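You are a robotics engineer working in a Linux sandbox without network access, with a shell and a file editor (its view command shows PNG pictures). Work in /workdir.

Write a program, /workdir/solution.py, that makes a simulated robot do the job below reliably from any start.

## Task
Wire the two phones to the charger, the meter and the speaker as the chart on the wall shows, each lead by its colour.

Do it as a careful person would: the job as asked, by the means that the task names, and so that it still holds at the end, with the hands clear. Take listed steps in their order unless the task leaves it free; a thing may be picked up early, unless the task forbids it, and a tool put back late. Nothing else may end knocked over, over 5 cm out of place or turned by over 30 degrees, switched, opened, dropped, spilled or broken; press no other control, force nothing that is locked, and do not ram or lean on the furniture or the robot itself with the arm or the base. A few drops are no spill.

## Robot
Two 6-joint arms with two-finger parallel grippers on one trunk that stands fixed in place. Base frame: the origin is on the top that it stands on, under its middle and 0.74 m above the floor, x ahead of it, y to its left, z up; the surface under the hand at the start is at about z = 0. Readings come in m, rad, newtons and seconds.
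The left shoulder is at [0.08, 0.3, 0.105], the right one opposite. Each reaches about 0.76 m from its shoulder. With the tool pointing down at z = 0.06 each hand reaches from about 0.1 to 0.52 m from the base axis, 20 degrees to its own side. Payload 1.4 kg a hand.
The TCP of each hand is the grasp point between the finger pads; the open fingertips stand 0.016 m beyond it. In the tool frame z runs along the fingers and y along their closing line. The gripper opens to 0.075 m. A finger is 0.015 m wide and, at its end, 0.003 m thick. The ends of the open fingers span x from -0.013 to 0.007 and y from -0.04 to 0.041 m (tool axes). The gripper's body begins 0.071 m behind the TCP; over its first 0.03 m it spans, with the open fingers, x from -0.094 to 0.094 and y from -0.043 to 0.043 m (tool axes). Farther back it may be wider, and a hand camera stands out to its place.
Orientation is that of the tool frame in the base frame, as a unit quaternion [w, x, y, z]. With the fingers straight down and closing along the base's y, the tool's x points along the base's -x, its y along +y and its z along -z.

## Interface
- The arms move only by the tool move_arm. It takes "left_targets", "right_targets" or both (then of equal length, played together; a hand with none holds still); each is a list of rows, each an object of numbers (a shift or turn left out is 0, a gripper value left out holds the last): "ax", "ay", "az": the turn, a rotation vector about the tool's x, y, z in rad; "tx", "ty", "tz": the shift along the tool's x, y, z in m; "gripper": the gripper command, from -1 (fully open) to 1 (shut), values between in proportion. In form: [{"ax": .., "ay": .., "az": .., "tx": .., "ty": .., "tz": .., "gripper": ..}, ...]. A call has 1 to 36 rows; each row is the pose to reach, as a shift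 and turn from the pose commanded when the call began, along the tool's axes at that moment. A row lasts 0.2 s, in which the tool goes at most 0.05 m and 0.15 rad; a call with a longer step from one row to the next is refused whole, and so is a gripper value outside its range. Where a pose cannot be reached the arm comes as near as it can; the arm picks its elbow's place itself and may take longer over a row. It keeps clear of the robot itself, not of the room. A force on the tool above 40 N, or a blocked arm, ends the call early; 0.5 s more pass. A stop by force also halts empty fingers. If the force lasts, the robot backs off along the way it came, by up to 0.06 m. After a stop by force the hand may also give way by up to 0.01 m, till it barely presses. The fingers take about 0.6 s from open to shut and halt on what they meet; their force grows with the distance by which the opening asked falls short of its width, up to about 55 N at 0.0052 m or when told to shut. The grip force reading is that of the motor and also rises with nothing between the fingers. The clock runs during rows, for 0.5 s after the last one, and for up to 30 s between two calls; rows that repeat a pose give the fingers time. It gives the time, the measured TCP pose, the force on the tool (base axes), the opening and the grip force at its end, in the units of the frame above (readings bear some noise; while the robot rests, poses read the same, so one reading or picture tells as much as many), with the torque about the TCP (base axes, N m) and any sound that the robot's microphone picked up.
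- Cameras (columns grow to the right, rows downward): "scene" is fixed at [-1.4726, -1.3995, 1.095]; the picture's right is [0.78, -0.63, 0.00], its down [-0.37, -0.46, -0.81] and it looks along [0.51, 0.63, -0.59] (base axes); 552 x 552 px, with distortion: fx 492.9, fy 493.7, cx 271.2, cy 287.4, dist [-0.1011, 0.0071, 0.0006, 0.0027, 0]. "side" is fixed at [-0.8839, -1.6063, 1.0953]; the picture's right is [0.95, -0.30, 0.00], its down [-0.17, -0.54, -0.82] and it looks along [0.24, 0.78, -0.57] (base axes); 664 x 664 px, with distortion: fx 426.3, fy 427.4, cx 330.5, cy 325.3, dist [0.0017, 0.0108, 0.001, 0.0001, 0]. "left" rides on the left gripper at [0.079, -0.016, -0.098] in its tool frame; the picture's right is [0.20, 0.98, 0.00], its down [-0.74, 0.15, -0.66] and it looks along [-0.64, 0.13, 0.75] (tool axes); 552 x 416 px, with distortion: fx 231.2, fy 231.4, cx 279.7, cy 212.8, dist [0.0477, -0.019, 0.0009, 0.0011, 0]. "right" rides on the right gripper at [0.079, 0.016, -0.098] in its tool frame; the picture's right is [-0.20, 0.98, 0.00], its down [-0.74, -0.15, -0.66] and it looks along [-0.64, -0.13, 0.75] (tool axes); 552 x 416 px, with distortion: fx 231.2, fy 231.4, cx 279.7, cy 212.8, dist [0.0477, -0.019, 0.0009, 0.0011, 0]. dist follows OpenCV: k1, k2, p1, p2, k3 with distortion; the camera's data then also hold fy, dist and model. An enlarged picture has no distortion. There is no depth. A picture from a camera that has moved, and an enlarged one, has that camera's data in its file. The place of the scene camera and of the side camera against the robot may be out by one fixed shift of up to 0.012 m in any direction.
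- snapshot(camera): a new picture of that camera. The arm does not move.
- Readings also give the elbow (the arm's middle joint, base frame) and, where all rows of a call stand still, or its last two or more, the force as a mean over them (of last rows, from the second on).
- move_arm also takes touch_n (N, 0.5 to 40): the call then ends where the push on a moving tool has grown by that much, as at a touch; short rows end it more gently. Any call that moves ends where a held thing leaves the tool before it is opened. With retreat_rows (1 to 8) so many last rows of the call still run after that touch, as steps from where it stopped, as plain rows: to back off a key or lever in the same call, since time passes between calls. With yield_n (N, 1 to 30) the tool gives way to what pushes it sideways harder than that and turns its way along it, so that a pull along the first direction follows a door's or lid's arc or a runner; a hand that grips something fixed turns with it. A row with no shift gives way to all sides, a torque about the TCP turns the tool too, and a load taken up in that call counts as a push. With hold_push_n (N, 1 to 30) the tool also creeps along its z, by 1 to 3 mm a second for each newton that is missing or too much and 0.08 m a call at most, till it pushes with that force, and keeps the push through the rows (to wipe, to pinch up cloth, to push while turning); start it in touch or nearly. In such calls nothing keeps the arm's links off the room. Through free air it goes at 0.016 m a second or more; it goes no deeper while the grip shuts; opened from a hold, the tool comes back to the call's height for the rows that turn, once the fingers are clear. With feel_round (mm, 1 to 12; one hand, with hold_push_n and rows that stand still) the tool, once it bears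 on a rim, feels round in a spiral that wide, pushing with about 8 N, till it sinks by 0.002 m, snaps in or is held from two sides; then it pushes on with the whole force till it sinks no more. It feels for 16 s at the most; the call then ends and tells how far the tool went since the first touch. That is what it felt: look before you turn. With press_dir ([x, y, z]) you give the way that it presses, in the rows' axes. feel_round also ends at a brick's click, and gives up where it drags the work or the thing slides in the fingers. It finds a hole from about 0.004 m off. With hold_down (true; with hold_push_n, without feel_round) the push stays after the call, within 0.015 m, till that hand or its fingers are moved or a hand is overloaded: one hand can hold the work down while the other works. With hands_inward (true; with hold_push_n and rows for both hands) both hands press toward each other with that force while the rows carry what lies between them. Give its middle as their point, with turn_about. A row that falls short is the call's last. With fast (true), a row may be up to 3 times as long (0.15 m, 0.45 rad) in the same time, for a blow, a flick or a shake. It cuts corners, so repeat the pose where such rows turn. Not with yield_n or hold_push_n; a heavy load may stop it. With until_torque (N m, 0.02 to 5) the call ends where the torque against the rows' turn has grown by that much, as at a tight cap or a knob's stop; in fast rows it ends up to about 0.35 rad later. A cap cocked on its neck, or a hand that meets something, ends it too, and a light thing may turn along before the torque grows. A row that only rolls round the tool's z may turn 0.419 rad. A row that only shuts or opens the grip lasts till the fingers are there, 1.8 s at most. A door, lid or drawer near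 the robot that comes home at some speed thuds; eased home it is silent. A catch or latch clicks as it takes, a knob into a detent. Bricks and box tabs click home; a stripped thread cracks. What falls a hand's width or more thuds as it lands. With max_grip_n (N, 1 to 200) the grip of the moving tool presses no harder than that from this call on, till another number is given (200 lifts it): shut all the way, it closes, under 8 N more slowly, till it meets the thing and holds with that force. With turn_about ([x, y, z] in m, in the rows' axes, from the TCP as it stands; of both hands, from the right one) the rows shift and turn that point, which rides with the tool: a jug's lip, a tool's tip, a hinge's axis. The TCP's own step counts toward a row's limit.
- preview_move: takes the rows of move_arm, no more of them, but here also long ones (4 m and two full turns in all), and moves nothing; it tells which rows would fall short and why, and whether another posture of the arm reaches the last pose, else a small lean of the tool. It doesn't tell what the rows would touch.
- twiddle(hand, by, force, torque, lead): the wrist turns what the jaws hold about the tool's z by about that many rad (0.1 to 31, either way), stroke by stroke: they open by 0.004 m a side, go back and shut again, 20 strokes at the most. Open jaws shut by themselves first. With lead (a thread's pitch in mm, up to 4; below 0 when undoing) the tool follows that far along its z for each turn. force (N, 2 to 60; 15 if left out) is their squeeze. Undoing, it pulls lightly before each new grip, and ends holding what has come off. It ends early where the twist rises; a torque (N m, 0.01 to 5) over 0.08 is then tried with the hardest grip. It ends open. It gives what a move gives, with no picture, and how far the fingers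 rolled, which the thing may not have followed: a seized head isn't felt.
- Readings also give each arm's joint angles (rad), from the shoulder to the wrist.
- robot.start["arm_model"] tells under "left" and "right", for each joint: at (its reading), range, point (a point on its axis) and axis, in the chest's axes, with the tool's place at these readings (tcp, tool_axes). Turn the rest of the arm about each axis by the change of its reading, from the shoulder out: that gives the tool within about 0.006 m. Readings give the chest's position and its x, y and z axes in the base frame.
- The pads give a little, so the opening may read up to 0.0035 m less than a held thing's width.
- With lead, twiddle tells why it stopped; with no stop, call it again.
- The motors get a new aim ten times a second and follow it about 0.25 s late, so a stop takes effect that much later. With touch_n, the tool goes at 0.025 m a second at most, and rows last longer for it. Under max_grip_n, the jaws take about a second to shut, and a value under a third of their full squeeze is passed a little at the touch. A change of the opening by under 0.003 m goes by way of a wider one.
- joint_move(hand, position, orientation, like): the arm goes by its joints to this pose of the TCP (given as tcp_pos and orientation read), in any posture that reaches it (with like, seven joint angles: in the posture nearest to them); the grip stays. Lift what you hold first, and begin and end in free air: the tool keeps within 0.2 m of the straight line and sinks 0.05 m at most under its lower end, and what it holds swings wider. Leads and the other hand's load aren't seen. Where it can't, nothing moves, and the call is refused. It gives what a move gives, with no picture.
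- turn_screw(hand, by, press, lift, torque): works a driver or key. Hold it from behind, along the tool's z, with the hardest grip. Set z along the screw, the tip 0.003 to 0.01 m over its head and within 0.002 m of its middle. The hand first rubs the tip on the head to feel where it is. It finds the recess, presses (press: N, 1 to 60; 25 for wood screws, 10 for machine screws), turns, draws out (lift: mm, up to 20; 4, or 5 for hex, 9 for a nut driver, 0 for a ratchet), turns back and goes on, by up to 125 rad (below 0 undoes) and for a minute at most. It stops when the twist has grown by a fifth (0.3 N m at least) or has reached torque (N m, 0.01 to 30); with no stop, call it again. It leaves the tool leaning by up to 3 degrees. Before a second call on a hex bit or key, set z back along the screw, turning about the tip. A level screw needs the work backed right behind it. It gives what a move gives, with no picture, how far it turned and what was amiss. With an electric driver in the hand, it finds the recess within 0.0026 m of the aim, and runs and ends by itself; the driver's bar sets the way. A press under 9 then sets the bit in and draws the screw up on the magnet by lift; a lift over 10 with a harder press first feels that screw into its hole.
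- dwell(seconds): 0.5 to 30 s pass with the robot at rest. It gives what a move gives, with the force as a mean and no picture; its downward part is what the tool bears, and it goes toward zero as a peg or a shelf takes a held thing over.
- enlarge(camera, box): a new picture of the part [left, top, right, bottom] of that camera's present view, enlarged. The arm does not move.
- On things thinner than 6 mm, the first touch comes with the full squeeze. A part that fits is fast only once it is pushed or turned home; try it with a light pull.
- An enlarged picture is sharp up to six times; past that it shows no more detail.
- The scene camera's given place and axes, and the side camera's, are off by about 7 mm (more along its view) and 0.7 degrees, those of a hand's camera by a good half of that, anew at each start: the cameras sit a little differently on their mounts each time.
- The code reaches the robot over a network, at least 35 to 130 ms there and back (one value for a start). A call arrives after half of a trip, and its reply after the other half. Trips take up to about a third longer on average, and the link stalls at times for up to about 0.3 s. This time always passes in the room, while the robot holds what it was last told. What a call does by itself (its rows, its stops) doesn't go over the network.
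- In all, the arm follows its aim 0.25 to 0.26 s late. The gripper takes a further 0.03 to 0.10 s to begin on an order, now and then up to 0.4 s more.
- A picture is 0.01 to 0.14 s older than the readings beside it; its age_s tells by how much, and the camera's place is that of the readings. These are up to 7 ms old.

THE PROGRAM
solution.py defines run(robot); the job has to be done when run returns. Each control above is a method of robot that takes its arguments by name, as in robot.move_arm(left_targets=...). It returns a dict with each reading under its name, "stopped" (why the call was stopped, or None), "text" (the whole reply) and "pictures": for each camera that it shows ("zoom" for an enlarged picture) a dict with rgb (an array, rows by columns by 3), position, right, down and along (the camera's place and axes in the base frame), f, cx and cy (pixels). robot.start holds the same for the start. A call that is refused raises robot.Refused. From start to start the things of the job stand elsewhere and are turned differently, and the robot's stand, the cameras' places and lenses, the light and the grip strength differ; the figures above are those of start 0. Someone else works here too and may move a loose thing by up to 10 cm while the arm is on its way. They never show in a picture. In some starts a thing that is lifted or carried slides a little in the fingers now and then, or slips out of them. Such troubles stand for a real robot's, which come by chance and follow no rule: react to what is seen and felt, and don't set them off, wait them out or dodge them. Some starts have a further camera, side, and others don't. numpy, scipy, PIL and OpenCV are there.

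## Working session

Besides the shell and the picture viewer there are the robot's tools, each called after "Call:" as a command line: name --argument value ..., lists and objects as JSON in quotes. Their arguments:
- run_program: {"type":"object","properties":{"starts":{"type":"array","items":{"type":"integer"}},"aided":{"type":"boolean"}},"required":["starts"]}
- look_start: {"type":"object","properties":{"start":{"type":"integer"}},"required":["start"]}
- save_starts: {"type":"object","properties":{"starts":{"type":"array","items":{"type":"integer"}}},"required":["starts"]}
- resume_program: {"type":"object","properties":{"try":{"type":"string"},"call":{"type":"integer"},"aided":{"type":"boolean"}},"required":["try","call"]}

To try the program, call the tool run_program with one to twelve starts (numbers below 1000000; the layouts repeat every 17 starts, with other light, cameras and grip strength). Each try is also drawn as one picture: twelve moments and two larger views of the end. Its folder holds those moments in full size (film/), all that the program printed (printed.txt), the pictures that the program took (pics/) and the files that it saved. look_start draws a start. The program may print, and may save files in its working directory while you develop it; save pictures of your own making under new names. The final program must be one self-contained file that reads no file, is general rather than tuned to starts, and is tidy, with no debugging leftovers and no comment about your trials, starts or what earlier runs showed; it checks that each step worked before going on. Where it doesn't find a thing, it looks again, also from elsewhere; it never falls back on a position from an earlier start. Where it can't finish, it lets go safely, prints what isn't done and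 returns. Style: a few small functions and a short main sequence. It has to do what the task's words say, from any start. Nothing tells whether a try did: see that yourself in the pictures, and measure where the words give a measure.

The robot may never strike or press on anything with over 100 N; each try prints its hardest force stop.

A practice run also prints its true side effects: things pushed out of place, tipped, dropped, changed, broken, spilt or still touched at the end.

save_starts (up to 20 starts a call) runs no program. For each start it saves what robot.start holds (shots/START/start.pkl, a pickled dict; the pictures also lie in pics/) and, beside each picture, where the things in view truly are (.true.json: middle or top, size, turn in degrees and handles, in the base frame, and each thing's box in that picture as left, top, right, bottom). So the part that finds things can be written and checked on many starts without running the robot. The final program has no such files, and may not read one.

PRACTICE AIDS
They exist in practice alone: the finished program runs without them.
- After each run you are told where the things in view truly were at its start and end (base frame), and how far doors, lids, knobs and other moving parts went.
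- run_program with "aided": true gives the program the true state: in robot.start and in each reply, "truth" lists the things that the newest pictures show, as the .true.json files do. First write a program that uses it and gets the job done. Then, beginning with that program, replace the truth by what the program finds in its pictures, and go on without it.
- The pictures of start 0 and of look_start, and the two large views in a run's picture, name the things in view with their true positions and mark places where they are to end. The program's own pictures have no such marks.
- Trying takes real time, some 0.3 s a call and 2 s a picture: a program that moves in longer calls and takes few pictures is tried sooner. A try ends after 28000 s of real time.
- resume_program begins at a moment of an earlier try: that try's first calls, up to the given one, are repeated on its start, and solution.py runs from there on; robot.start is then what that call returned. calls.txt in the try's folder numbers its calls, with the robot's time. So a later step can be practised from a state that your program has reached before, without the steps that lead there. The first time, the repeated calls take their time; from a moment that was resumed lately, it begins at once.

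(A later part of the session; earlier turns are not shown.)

```bash
cd /workdir; cat dev/g_job.py dev/hook.py
```

```text
# ---------------------------------------------------------------- the leads

LOOP_DEPTH, LOOP_MARGIN = -.2, .015  # how far a connected lead's loop reaches, behind and beside its sockets
SPAN = .22  # plugs of one lead that are farther apart drag each other
SIDING = np.array([-.1, .35, 0])  # beside the shelf, where a lead can wait out of the way
MOST_LIFTS, MOST_MOVES, ROUNDS = 3, 11, 3
Move = namedtuple('Move', 'cost plug grasp socket direct goal')


class Lead:
    """A lead with its two sockets, left one first."""

    def __init__(self, colour, sockets):
        self.colour, self.sockets = colour, sockets
        self.ys = [socket_pose(name)[1, 3] for name in sockets]
        self.place = np.array([-.12, np.mean(self.ys), 0])  # where its loose plugs were last
        self.moves_aside, self.lifts = 0, 0

    def loose(self, bench):
        return [name for name in self.sockets if name not in bench.seated]

    def other(self, socket):
        return self.sockets[socket == self.sockets[0]]

    def side(self, socket):
        """1 for the left end and -1 for the right one."""
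        return 1 if socket == self.sockets[0] else -1

    def inside(self, place):
        """How far a place lies within the stretch of table that its loop will take up."""
        return min(place[0] - LOOP_DEPTH, place[1] - min(self.ys) + LOOP_MARGIN, max(self.ys) + LOOP_MARGIN - place[1])

    def covers(self, place):
        return self.inside(place) > 0

    def costs(self, bench, hand, side, anchor):
        """For each spot on the table, how badly it suits a plug that belongs to one side of its other end's place."""
        others = bench.clutter(set(LEAD_COLOURS) - {self.colour})
        risk = cv2.GaussianBlur(cv2.dilate(others, np.ones((27, 35))), (0, 0), 13)[::10, ::10].ravel()
        (x, y, _), beside, from_base = SPOTS.T, (SPOTS[:, 1] - anchor[1]) * side, SPOTS + hand.errors[18:]
        barred = (x > -.08) | (y < -.32) | (y > .42) | (hand.outward * from_base[:, 1] < -.16)
        awkward = (beside < .05) | (norm(SPOTS - anchor, axis=1) > SPAN) | (from_base[:, 0] < .27)
        for arm, lean in product(bench.hands, (0, .05 * side)):
            awkward |= norm((from_base - arm.points[0] - [0, lean, 0])[:, :2], axis=1) < .265
        return np.hypot(x + .12, beside - .08) + .35 * risk + .4 * awkward + barred


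def read_chart(bench):
    """The leads that the chart on the wall shows."""
    for x, y in ((-.12, -.03), (-.06, -.03), (-.12, .04)):
        bench.hand.travel(tool((x, y, .23), 0, 80 * DEG))
        picture = bench.hand.look(np.array([.2, -.035, .2]), .52)
        show('chart', picture)  #D
        colours = chart_colours(picture)
        if colours:
            return [Lead(colour, [name for name, line in zip(SOCKETS, colours) if line == colour])
                    for colour in LEAD_COLOURS]
    raise Trouble('the chart cannot be read')


def choose_lead(bench, leads):
    """The lead whose loop will lie over the fewest of the others, and the leftmost of those, or None."""
    views = [view for y in (.2, -.02, -.24)[::bench.hand.outward] if (view := bench.look_over([-.13, y]))]
    seen = {lead: [middle(pose) for view in views for pose in spot_plugs(view, lead.colour, .77)] for lead in leads}
    for lead in filter(seen.get, leads):
        lead.place = np.median(seen[lead], 0)
        say('survey', lead.colour, np.round(np.array(seen[lead])[:, :2] * 1000).astype(int).tolist())  #D
    buried = {lead: [other for other in leads if other is not lead and any(map(lead.covers, seen[other]))]
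              for lead in leads}
    lead = min(leads, key=lambda lead: (len(buried[lead]), -max([other.place[1] for other in buried[lead]] or [0])))
    say('ORDER', lead.colour, {lead.colour: [other.colour for other in buried[lead]] for lead in leads})  #D
    return lead, max(buried[lead], key=lambda other: other.place[1], default=None)


def snag(bench, leads, plug):
    """How badly other leads, above all connected ones, cross a plug's cable close behind it."""
    behind = np.arange(.03, .13, MM)
    pixels = TopView.pixels(carry(plug.pose, grid(-behind, np.arange(-6, 7, 3) * MM, [0]))).reshape(len(behind), -1, 2)
    return max((.5 if lead.loose(bench) else 3) * (peek(bench.maps[lead.colour], pixels).mean(1) * (.13 - behind)).max()
               for lead in leads if lead.colour != plug.colour) / .1


def sockets_for(bench, lead, plug):
    """The free sockets that suit a plug. A lead keeps the bend that it lay in, so its left end belongs on the left."""
    fitting = [name for name in lead.loose(bench) if plug.kind in (SOCKETS[name][1], 'cable')]
    if len(fitting) < 2:
        return fitting
    beside = grid(np.linspace(-.16, 0, 80), np.r_[-.08:-.012:MM, .013:.081:MM], [0])
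    rest = peek(bench.maps[lead.colour], TopView.pixels(carry(plug.pose @ plug.ahead, beside)))
    say('  side', lead.colour, fmt(plug.pose), round(rest[beside[:, 1] > 0].sum()), round(rest[beside[:, 1] < 0].sum()))  #D
    return [fitting[int(rest @ np.sign(beside[:, 1]) > 0)]]


def laid_out(lead, socket, others):
    """Whether a lead has been lifted clear, and its other plug has come to lie flat where it can wait."""
    for other in others:
        way, twisted = middle(other.pose) - socket_pose(socket)[:3, 3], curled(other.pose) or leans(other)
        if other.kind != 'cable' and not twisted and way[1] * lead.side(socket) < -.02 and norm(way) < SPAN + .03:
            return lead.lifts > 0
    return lead.lifts >= MOST_LIFTS


def possible_moves(bench, leads, lead, plug, others, aside):
    """The ways to take a plug straight into a socket, or else to a better spot or aside, with their costs.

    A move with a goal lifts the whole lead. Only a plain grip does that, as others would kink the cable.
    A plug by a connected lead's loop goes in first, as its other end would drag it under that.
    """
    both_loose, grip = len(lead.loose(bench)) == 2, grasp_pose(plug.size)
    in_loop = max(other.inside(middle(plug.pose)) * (not other.loose(bench)) for other in leads)
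    for grasp, socket in product(possible_grasps(bench, plug), sockets_for(bench, lead, plug)):
        hand, seat, side = grasp.hand, socket_pose(socket), lead.side(socket)
        goal = SIDING + [0, .04 * side, 0] if aside else seat[:3, 3]
        outward = hand.outward * (goal[1] + hand.errors[19])
        leeway = hand.leeway(upright(plug.pose) @ grip, seat @ grip, shift(0, 0, .06) @ seat @ grip)
        plain = plug.kind != 'cable' and not on_edge(plug) and not grasp.turn
        ready = not both_loose or not aside and laid_out(lead, socket, others)
        direct = plain and ready and grasp.tilt == TILT and leeway > .08
        if direct:
            cost = .5 * max(.25 - leeway, 0) + .03 * (plug.kind != 'A') - 3 * in_loop
        elif plug.kind == 'cable':
            cost = 2.3 + .2 * grasp.turn + abs(grasp.tilt) + 2 * (plug.pose[0, 3] > -.09) - .3 * outward
        else:
            cost = 1 + .8 * (not plain) + .1 * grasp.turn + abs(grasp.tilt - 22 * DEG) - .3 * outward
        cost += 2.5 * bench.tries(plug) - MM * (hand is bench.hand)
        if both_loose and not direct:
            cost += snag(bench, leads, plug)
        if both_loose and plain and not direct:
            goal = goal + [0, hand.outward * max(-.1 - outward, 0), 0]
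            yield Move(cost + lead.costs(bench, hand, -side, goal).min(), plug, grasp, socket, direct, goal)
        else:
            yield Move(cost, plug, grasp, socket, direct, None)


def lay_out(bench, lead, move):
    """Lift a lead clear and lay it down again; gives the spot of its other plug.

    The held plug first goes forward, so that cables that cross its own slide off behind it.
    """
    hand, side = move.grasp.hand, lead.side(move.socket)
    landing = SPOTS[np.argmin(lead.costs(bench, hand, -side, move.goal))]
    say('LAID', side, landing[:2] * 1000)  #D
    lift(hand, *carry(move.plug.pose, [.1, 0, 0])[:2])
    lay(hand, landing, side)
    lead.lifts += 1
    return landing


def make_move(bench, lead, move):
    """Pick up a plug and plug it in; or lay its lead out, or just move it, and put it down.

    A plug that is twisted by its connected end is laid down on the other side of that.
    """
    plug, hand, side, other = move.plug, move.grasp.hand, lead.side(move.socket), lead.other(move.socket)
    say('MOVE', lead.colour, move.socket, move.plug.size, fmt(move.plug.pose), move.direct, hand.side, round(move.grasp.tilt / DEG), round(move.grasp.turn), 'cost %.2f' % move.cost, move.goal if move.goal is None else move.goal[:2] * 1000, hand.reply['clock'])  #D
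    place = middle(plug.pose @ plug.ahead)
    lead.place, anchor = place - [0, side * .04, 0], place - [0, side * .08, 0]
    if other in bench.seated:
        lead.place, anchor = place, socket_pose(other)[:3, 3]
        side = 1 if (place[1] > anchor[1]) != (on_edge(plug) or curled(plug.pose @ plug.ahead)) else -1
    exact = pick(bench, plug, move.grasp)
    try:
        if move.goal is not None:
            lead.place = anchor = lay_out(bench, lead, move)
        elif move.direct and exact:
            return plug_in(bench, plug, move.socket)
    except bench.mishaps as mishap:
        if not hand.holds():
            raise
        print(f'Laying a plug down again: {mishap}')
    spot = put_down(bench, plug, move.grasp, lead.costs(bench, hand, side, anchor), anchor)
    lead.place = spot if other in bench.seated else (spot + anchor) / 2


def handle(bench, leads, lead, aside):
    """Make the cheapest move with a lead, again and again, till it has been laid aside or both ends are in."""
    lead.lifts = 0
    for _ in range(MOST_MOVES):
        try:
            plugs = find_plugs(bench, lead.colour, [SOCKETS[name][1] for name in lead.loose(bench)], lead.place)
            moves = [move for i, plug in enumerate(plugs)
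                     for move in possible_moves(bench, leads, lead, plug, plugs[:i] + plugs[i + 1:], aside)]
            if not moves:
                return print(f'No loose {lead.colour} plug is in sight and within reach.')
            make_move(bench, lead, move := min(moves, key=lambda move: move.cost))
        except bench.mishaps as mishap:
            print(f'Trying again: {mishap}')
            free_hand(bench)
            continue
        if aside and move.goal is not None or not lead.loose(bench):
            return


def connect(bench, leads):
    """Plug in the loose leads. One that would end up under another's loop is first laid aside."""
    waiting = [lead for lead in leads if lead.loose(bench)]
    while waiting:
        lead, in_the_way = choose_lead(bench, waiting)
        if in_the_way and in_the_way.moves_aside < 2 == len(in_the_way.loose(bench)):
            in_the_way.moves_aside += 1
            handle(bench, leads, in_the_way, aside=True)
        else:
            waiting.remove(lead)
            handle(bench, leads, lead, aside=False)


def inspect(bench, leads):
    """Look whether each plug is still in its socket."""
    colours = {name: lead.colour for lead in leads for name in lead.sockets}
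    for y in (.135, -.04, -.205)[::bench.hand.outward]:
        view = bench.look_over([-.06, y])
        for name in [name for name in bench.seated if view and abs(socket_pose(name)[1, 3] - y) < .07]:
            seat, shape = socket_pose(name), plug_shape(PLUGS[SOCKETS[name][1]][:2], colours[name])
            picture = bench.hand.look(middle(seat), .08)
            picture.pose = view.pose
            pose, _, share = fit(shape, [picture], seat, spread((3, 1, 1), (1, 1, 1)), (4, 2, 1))
            say('inspect', name, fmt(gap(seat, pose)), round(share, 2), len(shape.outline(picture, pose)[0])); show('inspect', picture, (shape, pose))  #D
            if share < .35 and len(shape.outline(picture, seat)[0]) > 40:
                bench.seated.remove(name)


def run(robot):
    bench, leads = Bench(robot), None
    for _ in range(ROUNDS):
        try:
            for hand in bench.hands * (not leads):
                calibrate(bench, hand)
            leads = leads or read_chart(bench)
            connect(bench, leads)
            inspect(bench, leads)
        except bench.mishaps as mishap:
            print(f'Starting over: {mishap}')
        if len(bench.seated) == len(SOCKETS):
            break
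    with suppress(*bench.mishaps):
        bench.hand.park()
    empty = [name for name in SOCKETS if name not in bench.seated]
    print(f'Not plugged in: {", ".join(empty)}' if empty else 'All five leads are plugged in.')
    print('\n' * 3 + ' ' * 3000 + '.')  #D

# ---- development hook
import pickle, time, os, traceback
np.set_printoptions(suppress=True, precision=2, linewidth=200)
class Rec:
    def __init__(s, robot, replay=None, upto=0):
        s.robot = robot; s.log = []; s.replay = []; s.Refused = getattr(robot, 'Refused', Exception)
        if replay:
            s.start, log = load_log(replay); s.replay = log[:upto]
        else: s.start = robot.start
    def __getattr__(s, name):
        def call(**k):
            if len(s.log) > 950: raise RuntimeError('development cap')
            if s.replay:
                n, k0, r = s.replay.pop(0); assert n == name, (n, name, len(s.log))
            else:
                if s.robot is None: raise SystemExit('log over')
                r = getattr(s.robot, name)(**k)
            s.log.append((name, k, r))
            for l in r['text'].split('\n'):
                if name != 'enlarge' and not l.startswith(('stops so far', 'left_', 'right_', 'chest', 'clock', 'left joints', 'right joints')): print('  ![%d]' % len(s.log), l[:300])
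            return r
        return call
    def dump(s):
        log = []
        for n, k, r in s.log:
            r = dict(r); r.pop('text', None) if False else None
            if r.get('pictures'): r['pictures'] = {c: dict(p, rgb=cv2.imencode('.png', p['rgb'])[1]) for c, p in r['pictures'].items()}
            log.append((n, k, r))
        pickle.dump((s.start, log), open('log.pkl', 'wb'))
def load_log(path):
    start, log = pickle.load(open(path + '/log.pkl', 'rb'))
    for n, k, r in log:
        for p in (r.get('pictures') or {}).values(): p['rgb'] = cv2.imdecode(p['rgb'], 1)
    return start, log
def draw(picture, items, s=1.5):
    im = cv2.resize((np.clip(picture.rgb,0,1) ** .8 * 255 * (.7 + .3 * picture.free[..., None])).astype(np.uint8)[:, :, ::-1], None, fx=s, fy=s, interpolation=cv2.INTER_CUBIC)
    for shape, pose in items:
        for u in picture.project(shape.outline(picture, pose)[1]):
            cv2.circle(im, tuple(int(v) for v in np.clip((u + .5) * s * 16 - 8, -1e6, 1e6)), 16, (255, 255, 0), -1, cv2.LINE_AA, 4)
    return np.ascontiguousarray(np.rot90(im, 2))
def show(name, picture, *items):
    cv2.imwrite('d%03d_%s.jpg' % (len(REC.log), name), draw(picture, items))
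def fmt(pose_or_step):
    v = gap(np.eye(4), pose_or_step) if np.ndim(pose_or_step) == 2 else pose_or_step
    return '[%.1f %.1f %.1f | %.1f %.1f %.1f]' % (*(v[:3] / MM), *(v[3:] / DEG))
def say(*a): print('[%d]' % len(REC.log), *a)
_main = run
def run(robot):
    global REC
    REC = Rec(robot, *REPLAY)
    try: _main(REC)
    except Exception: traceback.print_exc(file=__import__('sys').stdout)
    finally:
        if robot is not None: REC.dump()
```

```bash
cd /workdir; cat dev/d_hand.py dev/e_find.py
```

```text
# ---------------------------------------------------------------- a hand and its camera

FULL_WIDTH = 75 * MM
FINGERTIP = np.array([7, 1.1, 16]) * MM  # the corner nearest the camera, from the finger's inner face
# cuts through a finger: z, least and most x, least and most y from its inner face
FINGER = [grid((xa, xb), (ya, yb), [z]) * MM for z, xa, xb, ya, yb in (
    (16, -6, 7, 0, 2.3), (-11.5, -31, 7.6, .5, 7), (-38, -52, 8, 2, 17.5), (-70, -60, 10, 3, 32))]
PALM = grid((-20, 30), (-45, 45), (-66, -90)) * MM
JOINT_SLACK = .025  # a turn that takes up a joint's friction and play
ELBOW_STRAIGHT = .3  # an arm is hard to steer near this angle
WHOLE_VIEW = [20, 30, 540, 416]
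TRAVEL_HEIGHT = .095
ROW_KEYS, LONGEST_ROW = ('tx', 'ty', 'tz', 'ax', 'ay', 'az'), (.046, .138, .16)


def camera_pose(shot):
    return frame(shot['position'], Rotation.from_matrix(np.c_[shot['right'], shot['down'], shot['along']]).as_matrix())


def aloft(pose):
    return shift(z=max(TRAVEL_HEIGHT - pose[2, 3], 0)) @ pose


class Hand:
    """One arm. Its readings are off, so a Kalman filter learns their errors from pictures of the shelf.

    The errors are six joint offsets, six joint sags, the tool's mounting and the shelf's place.
    """

    def __init__(self, robot, side):
        self.robot, self.side, self.reply = robot, side, robot.start
        self.outward = 1 if side == 'left' else -1
        model, joints = robot.start['arm_model'][side], [0, 1, 3, 4, 5, 6]
        chest = np.array(robot.start['chest position'])
        self.zero, self.limits = np.array(model['at'])[joints], np.array(model['range'])[joints]
        self.limits[2, 0] = ELBOW_STRAIGHT + .2
        self.points, self.axes = np.array(model['point'])[joints] + chest, unit(np.array(model['axis'])[joints])
        self.tip = frame(model['tcp'] + chest, Rotation.from_matrix(np.transpose(model['tool_axes'])).as_matrix())
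        self.lens = robot.start['pictures'][side]
        self.eye = inv(self.reading()) @ camera_pose(self.lens)
        self.gains = balance(self.lens['rgb'], None)
        self.errors = np.r_[np.zeros(18), .44, .1, 0]
        self.doubt = np.diag(np.r_[.05, [.03] * 5, [.1] * 6, [.004] * 3, [.01] * 3, .04, .09, .002] ** 2)
        self.learnt_at, self.shut, self.heard = np.eye(4), False, ''

    def read(self, name):
        return np.array(self.reply[f'{self.side}_{name}'])

    def reading(self):
        return frame(self.read('tcp_pos'), Rotation.from_quat(np.roll(self.read('orientation'), -1)).as_matrix())

    def forward(self, joints):
        """The tool's pose at these joint angles, and its Jacobian."""
        pose, axes, points = np.eye(4), [], []
        for axis, point, angle in zip(self.axes, self.points, joints - self.zero):
            axes.append(pose[:3, :3] @ axis)
            points.append(carry(pose, point))
            turn = rot(axis * angle)
            pose = pose @ frame(point - turn @ point, turn)
        pose = pose @ self.tip
        return pose, np.hstack([np.cross(axes, pose[:3, 3] - points), axes]).T

    def true_pose(self, joints, errors=None):
        errors = self.errors if errors is None else errors
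        pose, rates = self.forward(joints)
        load = rates[2] + np.cross(rates[3:].T, -.1 * pose[:3, 2])[:, 2]
        return frame(-errors[18:]) @ self.forward(joints + errors[:6] + errors[6:12] * load)[0] @ nudge(errors[12:18])

    def solve(self, target, model, joints):
        """The joint angles at which the model gives the target pose, or None."""
        for _ in range(40):
            pose = model(joints)
            miss = (gap(pose, target).reshape(2, 3) @ pose[:3, :3].T).ravel()
            if norm(miss) < 5e-5:
                return joints
            rates = self.forward(joints)[1]
            step = np.linalg.solve(rates.T @ rates + 1e-5 * np.eye(6), rates.T @ miss)
            joints = joints + step * min(1, .4 / np.abs(step).max())
            joints[2] = max(joints[2], ELBOW_STRAIGHT)
        return None

    def reach(self, target, joints):
        """The joint angles near these that truly bring the tool to the target."""
        joints = self.solve(target, self.true_pose, joints)
        if joints is None:
            raise Trouble('a place is out of reach')
        return joints

    def joints(self):
        rough = self.read('joint angles')[[0, 1, 3, 4, 5, 6]]
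        exact = self.solve(self.reading(), lambda joints: self.forward(joints)[0], rough)
        return rough if exact is None else exact

    def pose(self):
        return self.true_pose(self.joints())

    def leeway(self, *targets):
        """How far the joints stay from their limits at these poses, in radians.

        Negative if a pose is out of reach, or brings the gripper close to the shoulder or the trunk.
        """
        least = 1.
        for target in targets:
            gripper = carry(target, [[0, 0, 0], [0, 0, -.13], self.eye[:3, 3]]) + self.errors[18:]
            shoulder = np.clip(gripper, [*self.points[0, :2], 0], [*self.points[0, :2], .18])
            cramped = gripper[0, 0] < .17 or norm(gripper[:, :2], axis=1).min() < .095
            cramped |= norm(gripper - shoulder, axis=1).min() < .13
            joints = None if cramped else self.solve(target, self.true_pose, self.zero)
            if joints is None:
                return -1.
            least = min(least, *(joints - self.limits[:, 0]), *(self.limits[:, 1] - joints))
        return least

    def unsureness(self):
        """The pose's rates of change with the errors, and its covariance, in the tool's axes."""
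        joints = self.joints()
        pose = self.true_pose(joints)
        rates = np.transpose([gap(pose, self.true_pose(joints, self.errors + step)) / MM for step in np.eye(21) * MM])
        return rates, rates @ self.doubt @ rates.T + spread(1.2, .25)

    def learn(self, measured, covariance):
        """Update the errors from a measured pose of the tool, unless it is much like the last one."""
        if norm(gap(self.learnt_at, measured) * [1, 1, 1, .1, .1, .1]) < 15 * MM:
            return
        before = self.errors
        for _ in range(2):
            rates, expected = self.unsureness()
            gain = self.doubt @ rates.T @ inv(expected + 4 * covariance)
            self.errors = before + gain @ (gap(self.pose(), measured) + rates @ (self.errors - before))
        self.doubt, self.learnt_at = self.doubt - gain @ rates @ self.doubt, measured

    def play(self, path, grip=None, **options):
        """Move as the joints do along a path that begins where they are, while the fingers go to an opening."""
        poses = [self.forward(path[0])[0]]
        for a, b in zip(path, path[1:]):
            way = norm(gap(poses[-1], self.forward(b)[0]).reshape(2, 3), axis=1)
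            count = 1 + int(max(np.r_[way, np.abs(b - a).max()] / LONGEST_ROW))
            poses += [self.forward(joints)[0] for joints in np.linspace(a, b, count + 1)[1:]]
        for i in range(0, len(poses) - 1, 36):
            rows = [dict(zip(ROW_KEYS, gap(poses[i], pose).tolist())) for pose in poses[i + 1:i + 37]]
            if grip is not None:
                rows[0]['gripper'], self.shut = float(1 - 2 * grip / FULL_WIDTH), not grip
            self.reply = self.robot.move_arm(**{f'{self.side}_targets': rows}, **options)
            self.heard += self.reply.get('heard') or ''
            if self.reply['stopped']:
                raise Trouble(self.reply['stopped'])

    def open(self, width):
        self.play([self.joints()] * 3, grip=width)

    def close(self, force):
        self.play([self.joints()] * 3, grip=0, max_grip_n=force)

    def holds(self):
        return self.shut and self.read('width') > 4 * MM

    def go(self, *targets, stride=35 * MM, grip=None):
        """Move through these poses on straight lines, turning about the vertical the way that the wrist can."""
        path, here = [self.joints()], self.pose()
        for target in targets:
            yaws = np.array([heading(here), heading(target)])
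            a, b = (level((0, 0, 0), -yaw) @ frame(axes=pose[:3, :3]) for yaw, pose in zip(yaws, (here, target)))
            way, lean = target[:3, 3] - here[:3, 3], gap(a, b)
            count = int(max(norm(way) / stride, (norm(lean) + np.ptp(yaws)) / (3.7 * stride))) + 1
            for t in np.arange(1, count + 1) / count:
                waypoint = level(here[:3, 3] + t * way, yaws @ [1 - t, t]) @ a @ nudge(t * lean)
                joints = self.solve(waypoint, self.true_pose, path[-1])
                path += [] if joints is None else [joints]
            here = target
        path.append(self.reach(here, path[-1]))
        self.play([path[0], *np.clip(path[1:], *(self.limits + [.02, -.02]).T)], grip)

    def travel(self, *targets, **options):
        """Go up, over to the first pose, down to it and on through the others."""
        high = [aloft(pose) for pose in (self.pose(), targets[0]) if pose[2, 3] < TRAVEL_HEIGHT - .01]
        self.go(*high, *targets, **options)

    def park(self):
        self.travel(tool(np.array([.27, .42 * self.outward, .17]) - self.errors[18:], 0, 25 * DEG))

    def glide(self, step, run_up):
        """Move by a small step, but arrive along run_up, so that every joint's friction acts as last time."""
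        joints, pose = self.joints(), self.pose() @ nudge(step)
        end, start = self.reach(pose, joints), self.reach(frame(-run_up) @ pose, joints)
        way = np.copysign(np.maximum(np.abs(end - start), JOINT_SLACK), end - start)
        self.play([joints, *(end - t * way for t in (1, 1, .7, .45, .25, .1, 0, 0))])

    def look(self, point=None, size=None):
        """A picture of the whole view, or one enlarged to show so many metres round a point."""
        pose, box = self.pose(), WHOLE_VIEW
        if point is not None:
            x, y, z = carry(inv(pose @ self.eye), point)
            half = np.clip(self.lens['f'] * size / z / 2, 46, 260) * np.array([1, .755])
            centre = np.array([self.lens['cx'], self.lens['cy']]) + self.lens['f'] * np.array([x, y]) / z
            centre = np.clip(centre, half, [552, 416] - half)
            box = np.rint(np.r_[centre - half, centre + half]).astype(int).tolist()
        reply = self.robot.enlarge(camera=self.side, box=box)
        shot = reply['pictures']['zoom']
        self.heard += reply.get('heard') or ''
        self.gains = balance(shot['rgb'], self.gains)
        return self.hide_fingers(Picture(shot, pose @ self.eye, self.gains))

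    def hide_fingers(self, picture, sides=(-1, 1)):
        pose = picture.pose @ inv(self.eye)
        picture.free[:] = 1
        picture.cover(carry(pose, PALM), MM)
        for side in sides:
            for cuts in zip(FINGER, FINGER[1:]):
                picture.cover(carry(pose, (np.vstack(cuts) + [0, self.read('width') / 2, 0]) * [1, side, 1]), .7 * MM)
        return picture

    def calibrate_eye(self):
        """Place the camera by where it sees the open fingertips, dark against the wall."""
        picture = self.look(carry(self.pose(), FINGERTIP * [1, 0, 1]), .12)
        bright, view, lhs, rhs = picture.hsv[..., 2], inv(self.eye), [], []
        dark = (bright < (np.percentile(bright, 3) + np.median(bright)) / 2).astype(np.uint8)
        for side in (-1, 1):
            point = carry(view, (FINGERTIP + [0, self.read('width') / 2, 0]) * [1, side, 1])
            (x, y), r = picture.project(point).astype(int), int(16 * MM * picture.f / point[2])
            left, top = max(x - r, 0), max(y - r, 0)
            labels = cv2.connectedComponents(dark[top:y + 2 * r, left:x + r])[1]
            if not labels[-1].any():
                raise Trouble('a fingertip is not to be seen')
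            rows, columns = np.nonzero(labels == np.bincount(labels[-1][labels[-1] > 0]).argmax())
            end = rows <= rows.min() + .6 * MM * picture.f / point[2]
            seen = np.array([columns[end].mean() + left, rows.min() + top - .5])
            across = np.c_[np.eye(2), (picture.centre - seen) / picture.f]
            lhs.append(across @ view[:3, :3])
            rhs.append(across @ point)
        correction = frame(np.linalg.lstsq(np.vstack(lhs), np.concatenate(rhs), rcond=None)[0])
        if norm(correction[:3, 3]) > 20 * MM:
            raise Trouble('the fingertips are not where they should be')
        self.eye = correction @ self.eye


# ---------------------------------------------------------------- finding things

LEAD_COLOURS = ('black', 'blue', 'orange', 'purple', 'red')
# maps with a point for each millimetre
TABLE = np.dstack(np.broadcast_arrays(np.c_[-450:-5], np.r_[-420:520], 4)) * MM
WALL = np.dstack(np.broadcast_arrays(200, np.r_[300:-350:-1], np.c_[80:350])) * MM
# size is the body's width and height as it lies; a stretch of cable counts as a thin plug with the real one ahead
Plug = namedtuple('Plug', 'colour kind size pose ahead', defaults=[np.eye(4)])


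class TopView(Picture):
    """A picture redrawn as a map of the table, as if under even light.

    An enlarged picture is sharp enough to tell hard shadows from black things, so these are lit up too.
    """

    def __init__(self, picture):
        pixels, self.pose = picture.pixels(TABLE), picture.pose
        self.free = np.float32(peek(picture.free, pixels) > .99)
        rgb = np.where(self.free[..., None], peek(picture.rgb, pixels), TABLE_COLOUR)
        self.hsv = cv2.cvtColor(rgb, cv2.COLOR_RGB2HSV)
        if picture.f > 500:
            self.hsv[..., 2] = np.maximum(self.hsv[..., 2], TABLE_COLOUR[1] * self.shows('green'))
        light = cv2.medianBlur(np.uint8(np.clip(self.hsv[..., 2] * 255, 1, 255)), 51)
        self.hsv[..., 2] *= TABLE_COLOUR[1] * 255 / light

    @staticmethod
    def pixels(points):
        return (points - TABLE[0, 0])[..., 1::-1] / MM

    def shows(self, tint):
        return likeness(self.hsv, TINT[tint]) * self.free

    def search(self, marks, seeds, least):
        """The level poses at these seeds where the marks match best, each well away from the better ones."""
        turns = np.array([level((0, 0, 0), yaw) for yaw in np.arange(-180, 180, 10) * DEG])
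        poses, found = np.tile(turns, (len(seeds), 1, 1)), []
        poses[:, :3, 3] = np.repeat(seeds, len(turns), 0)
        scores = self.match(marks, poses, .5) if len(seeds) else np.zeros(1)
        while scores.max() > least and len(found) < 5:
            best = poses[scores.argmax()]
            found.append(best @ frame(-MIDDLE))
            near = np.abs(carry(inv(best), poses[:, :3, 3]))
            scores[(near[:, 0] < 24 * MM) & (near[:, 1] < 10 * MM)] = 0
        return found


def in_axes(covariance, pose):
    """A covariance given in a pose's axes, in those of its parent frame."""
    turn = np.kron(np.eye(2), pose[:3, :3])
    turn[:3, 3:] = np.cross(np.eye(3), pose[:3, 3]) @ pose[:3, :3]
    return turn @ covariance @ turn.T


def guess_shelf(picture, covariance):
    """The shelf's rough pose, by its colours."""
    mean, wide, marks = np.zeros(6), covariance, shelf_spots()
    for blur, count in zip(np.geomspace(6, 1, 10), [6000] + [800] * 9):
        steps = RNG.multivariate_normal(mean, wide, count)
        poses = np.array([nudge(step) for step in steps])
        score = 150 * picture.match(marks, poses, blur * picture.f / 250) - .3 * dot(steps @ inv(covariance), steps)
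        best = steps[np.argsort(-score)[:60]]
        wide = .75 * (best - mean).T @ (best - mean) / len(best) + .15 * wide
        mean = best.mean(0)
    return nudge(mean)


def see_shelf(hand, picture):
    """Fit the shelf, learn the arm's errors from it and correct the picture's pose; tells if it worked."""
    pose = hand.pose()
    covariance = in_axes(hand.unsureness()[1], pose)
    lost, fits = np.trace(hand.doubt[18:, 18:]) > 9e-3, []
    for attempt in range(3):
        start = guess_shelf(picture, covariance) if attempt or lost else None
        fits.append(fit(SHELF, [picture], np.eye(4), 4 * covariance, (8, 5, 3, 2, 1), start))
        shelf, unsure, share = max(fits, key=lambda found: found[2])
        say('  shelf', attempt, round(share, 2), len(SHELF.outline(picture, shelf)[0]), fmt(gap(pose, inv(shelf) @ pose)))  #D
        if share > (.55 if attempt < 2 or lost else .42) and len(SHELF.outline(picture, shelf)[0]) > 40:
            picture.pose = inv(shelf) @ picture.pose
            hand.learn(inv(shelf) @ pose, in_axes(unsure, inv(pose) @ shelf))
            return True
    show('noshelf', picture, (SHELF, np.eye(4)))  #D
    return False


def chart_colours(picture):
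    """The colours of the chart's lines from left to right, where all ten run side by side; or None."""
    rgb = peek(picture.rgb * picture.free[..., None], picture.pixels(WALL))
    hsv = cv2.cvtColor(rgb, cv2.COLOR_RGB2HSV)
    paper = cv2.morphologyEx(rgb.min(2), cv2.MORPH_CLOSE, np.ones((1, 17)))
    ink = (rgb.min(2) > 0) & (rgb.min(2) < .6 * paper)
    like = np.dstack([ink * .1] + [likeness(hsv * [1, 1, 0], TINT[colour]) for colour in LEAD_COLOURS[1:]])
    votes = Counter()
    for marks, row in zip(ink, like):
        runs = np.split(row, np.flatnonzero(np.diff(marks, prepend=False)))[1::2]
        lines = tuple(LEAD_COLOURS[run.mean(0).argmax()] for run in runs if 1 < len(run) < 15)
        votes[lines] += sorted(lines) == sorted(2 * LEAD_COLOURS)
    lines, count = votes.most_common(1)[0]
    say('chart', lines, count)  #D
    return lines if count > 5 else None


def spot_plugs(view, colour, least):
    """The poses of what looks like a plug of this colour lying on the table, best first."""
    like = view.shows(colour)
    thick = (cv2.blur(like, (7, 7)) * (cv2.blur(like, (35, 35)) < .6))[::2, ::2]
    return view.search(plug_spots(colour), TABLE[::2, ::2][thick > max(.6, np.sort(thick, None)[-600])], least)


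def spot_cable(view, colour, near, plug_pose):
    """Stretches of a plug's cable that lie near a pose and have bare table on both sides, nearest first."""
    along = np.linspace(-12, 12, 7)
    marks = np.vstack([spots(colour, 2, along, [0], [0]), spots('green', 1, along, (-10, -6.5, 6.5, 10), [0])])
    seeds = TABLE[(view.shows(colour) > .5) & (norm(TABLE - middle(near), axis=2) < 35 * MM)]
    parts = [part if part[:3, 0] @ near[:3, 0] > 0 else part @ level(2 * MIDDLE, np.pi)
             for part in view.search(marks * [MM, MM, MM, 1, 1], seeds, .7)]
    parts.sort(key=lambda part: norm(middle(part) - middle(near)))
    return [Plug(colour, 'cable', (4, 4), shift(z=-2 * MM) @ part, inv(part) @ plug_pose) for part in parts]


def examine(picture, colour, sizes, near):
    """The plug that lies near a point, with whichever of these sizes (and their kinds) fits best; or None.

    Its cable may hold it rolled to a side or nose down.
    """
    guesses = [pose for pose in spot_plugs(TopView(picture), colour, .4) if norm(middle(pose) - near) < 25 * MM]
    best, least = None, .65
    for guess, (roll, pitch), size in product(guesses[:1], ((0, 0), (0, 22), (30, 5), (-30, 5)), sizes):
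        doubt = .12 * bool(pitch)
        if least + doubt < 1:
            place = np.r_[middle(guess)[:2], (size[1] / 2 + pitch / 4 + abs(roll) / 20) * MM]
            prior = level(place, heading(guess)) @ frame(axes=rot([roll * DEG, pitch * DEG, 0])) @ frame(-MIDDLE)
            shape = plug_shape(size, colour)
            pose, _, share = fit(shape, [picture], prior, spread((4, 4, 2), (6, 6, 10), MIDDLE), (5, 3, 2, 1))
            say('  examine', colour, size, roll, pitch, fmt(pose), len(shape.outline(picture, pose)[0]), round(share, 2))  #D
            if share - doubt > least and len(shape.outline(picture, pose)[0]) > 40:
                best, least = Plug(colour, sizes[size], size, pose), share - doubt
    show('examine', picture, *([(plug_shape(best.size, colour), best.pose)] if best else []))  #D
    return best


def covered(picture, plug):
    """Whether another lead lies across the plug."""
    top = grid(np.arange(-25, -6, .5), np.arange(-3, 3.5, .5), [plug.size[1] / 2]) * MM
    hsv = peek(picture.hsv, picture.pixels(carry(plug.pose, top)).reshape(38, -1, 2))
    say('  covered', {c: round(float(cv2.blur(likeness(hsv, TINT[c]), (5, 5)).max()), 2) for c in LEAD_COLOURS if c != plug.colour})  #D
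    return any(cv2.blur(likeness(hsv, TINT[colour]), (5, 5)).max() > .7 for colour in {*LEAD_COLOURS} - {plug.colour})


def crowded(picture, plug):
    """Whether anything lies beside the plug, where the fingers would catch it."""
    half = plug.size[0] / 2
    picture.cover(carry(plug.pose, grid(*plug_box(plug.size).T)), 0)
    beside = grid(np.arange(-27, -5, .5), np.r_[-half - 7:-half - 1:.5, half + 1.5:half + 7.5:.5], [0]) * MM
    pixels = picture.pixels(carry(plug.pose, beside) * [1, 1, 0] + [0, 0, 2 * MM]).reshape(44, -1, 2)
    other = (1 - likeness(peek(picture.hsv, pixels), TINT['green'])) * peek(picture.free, pixels)
    say('  crowded', round(float(cv2.blur(other, (4, 6)).max()), 2))  #D
    return cv2.blur(other, (4, 6)).max() > .7
```

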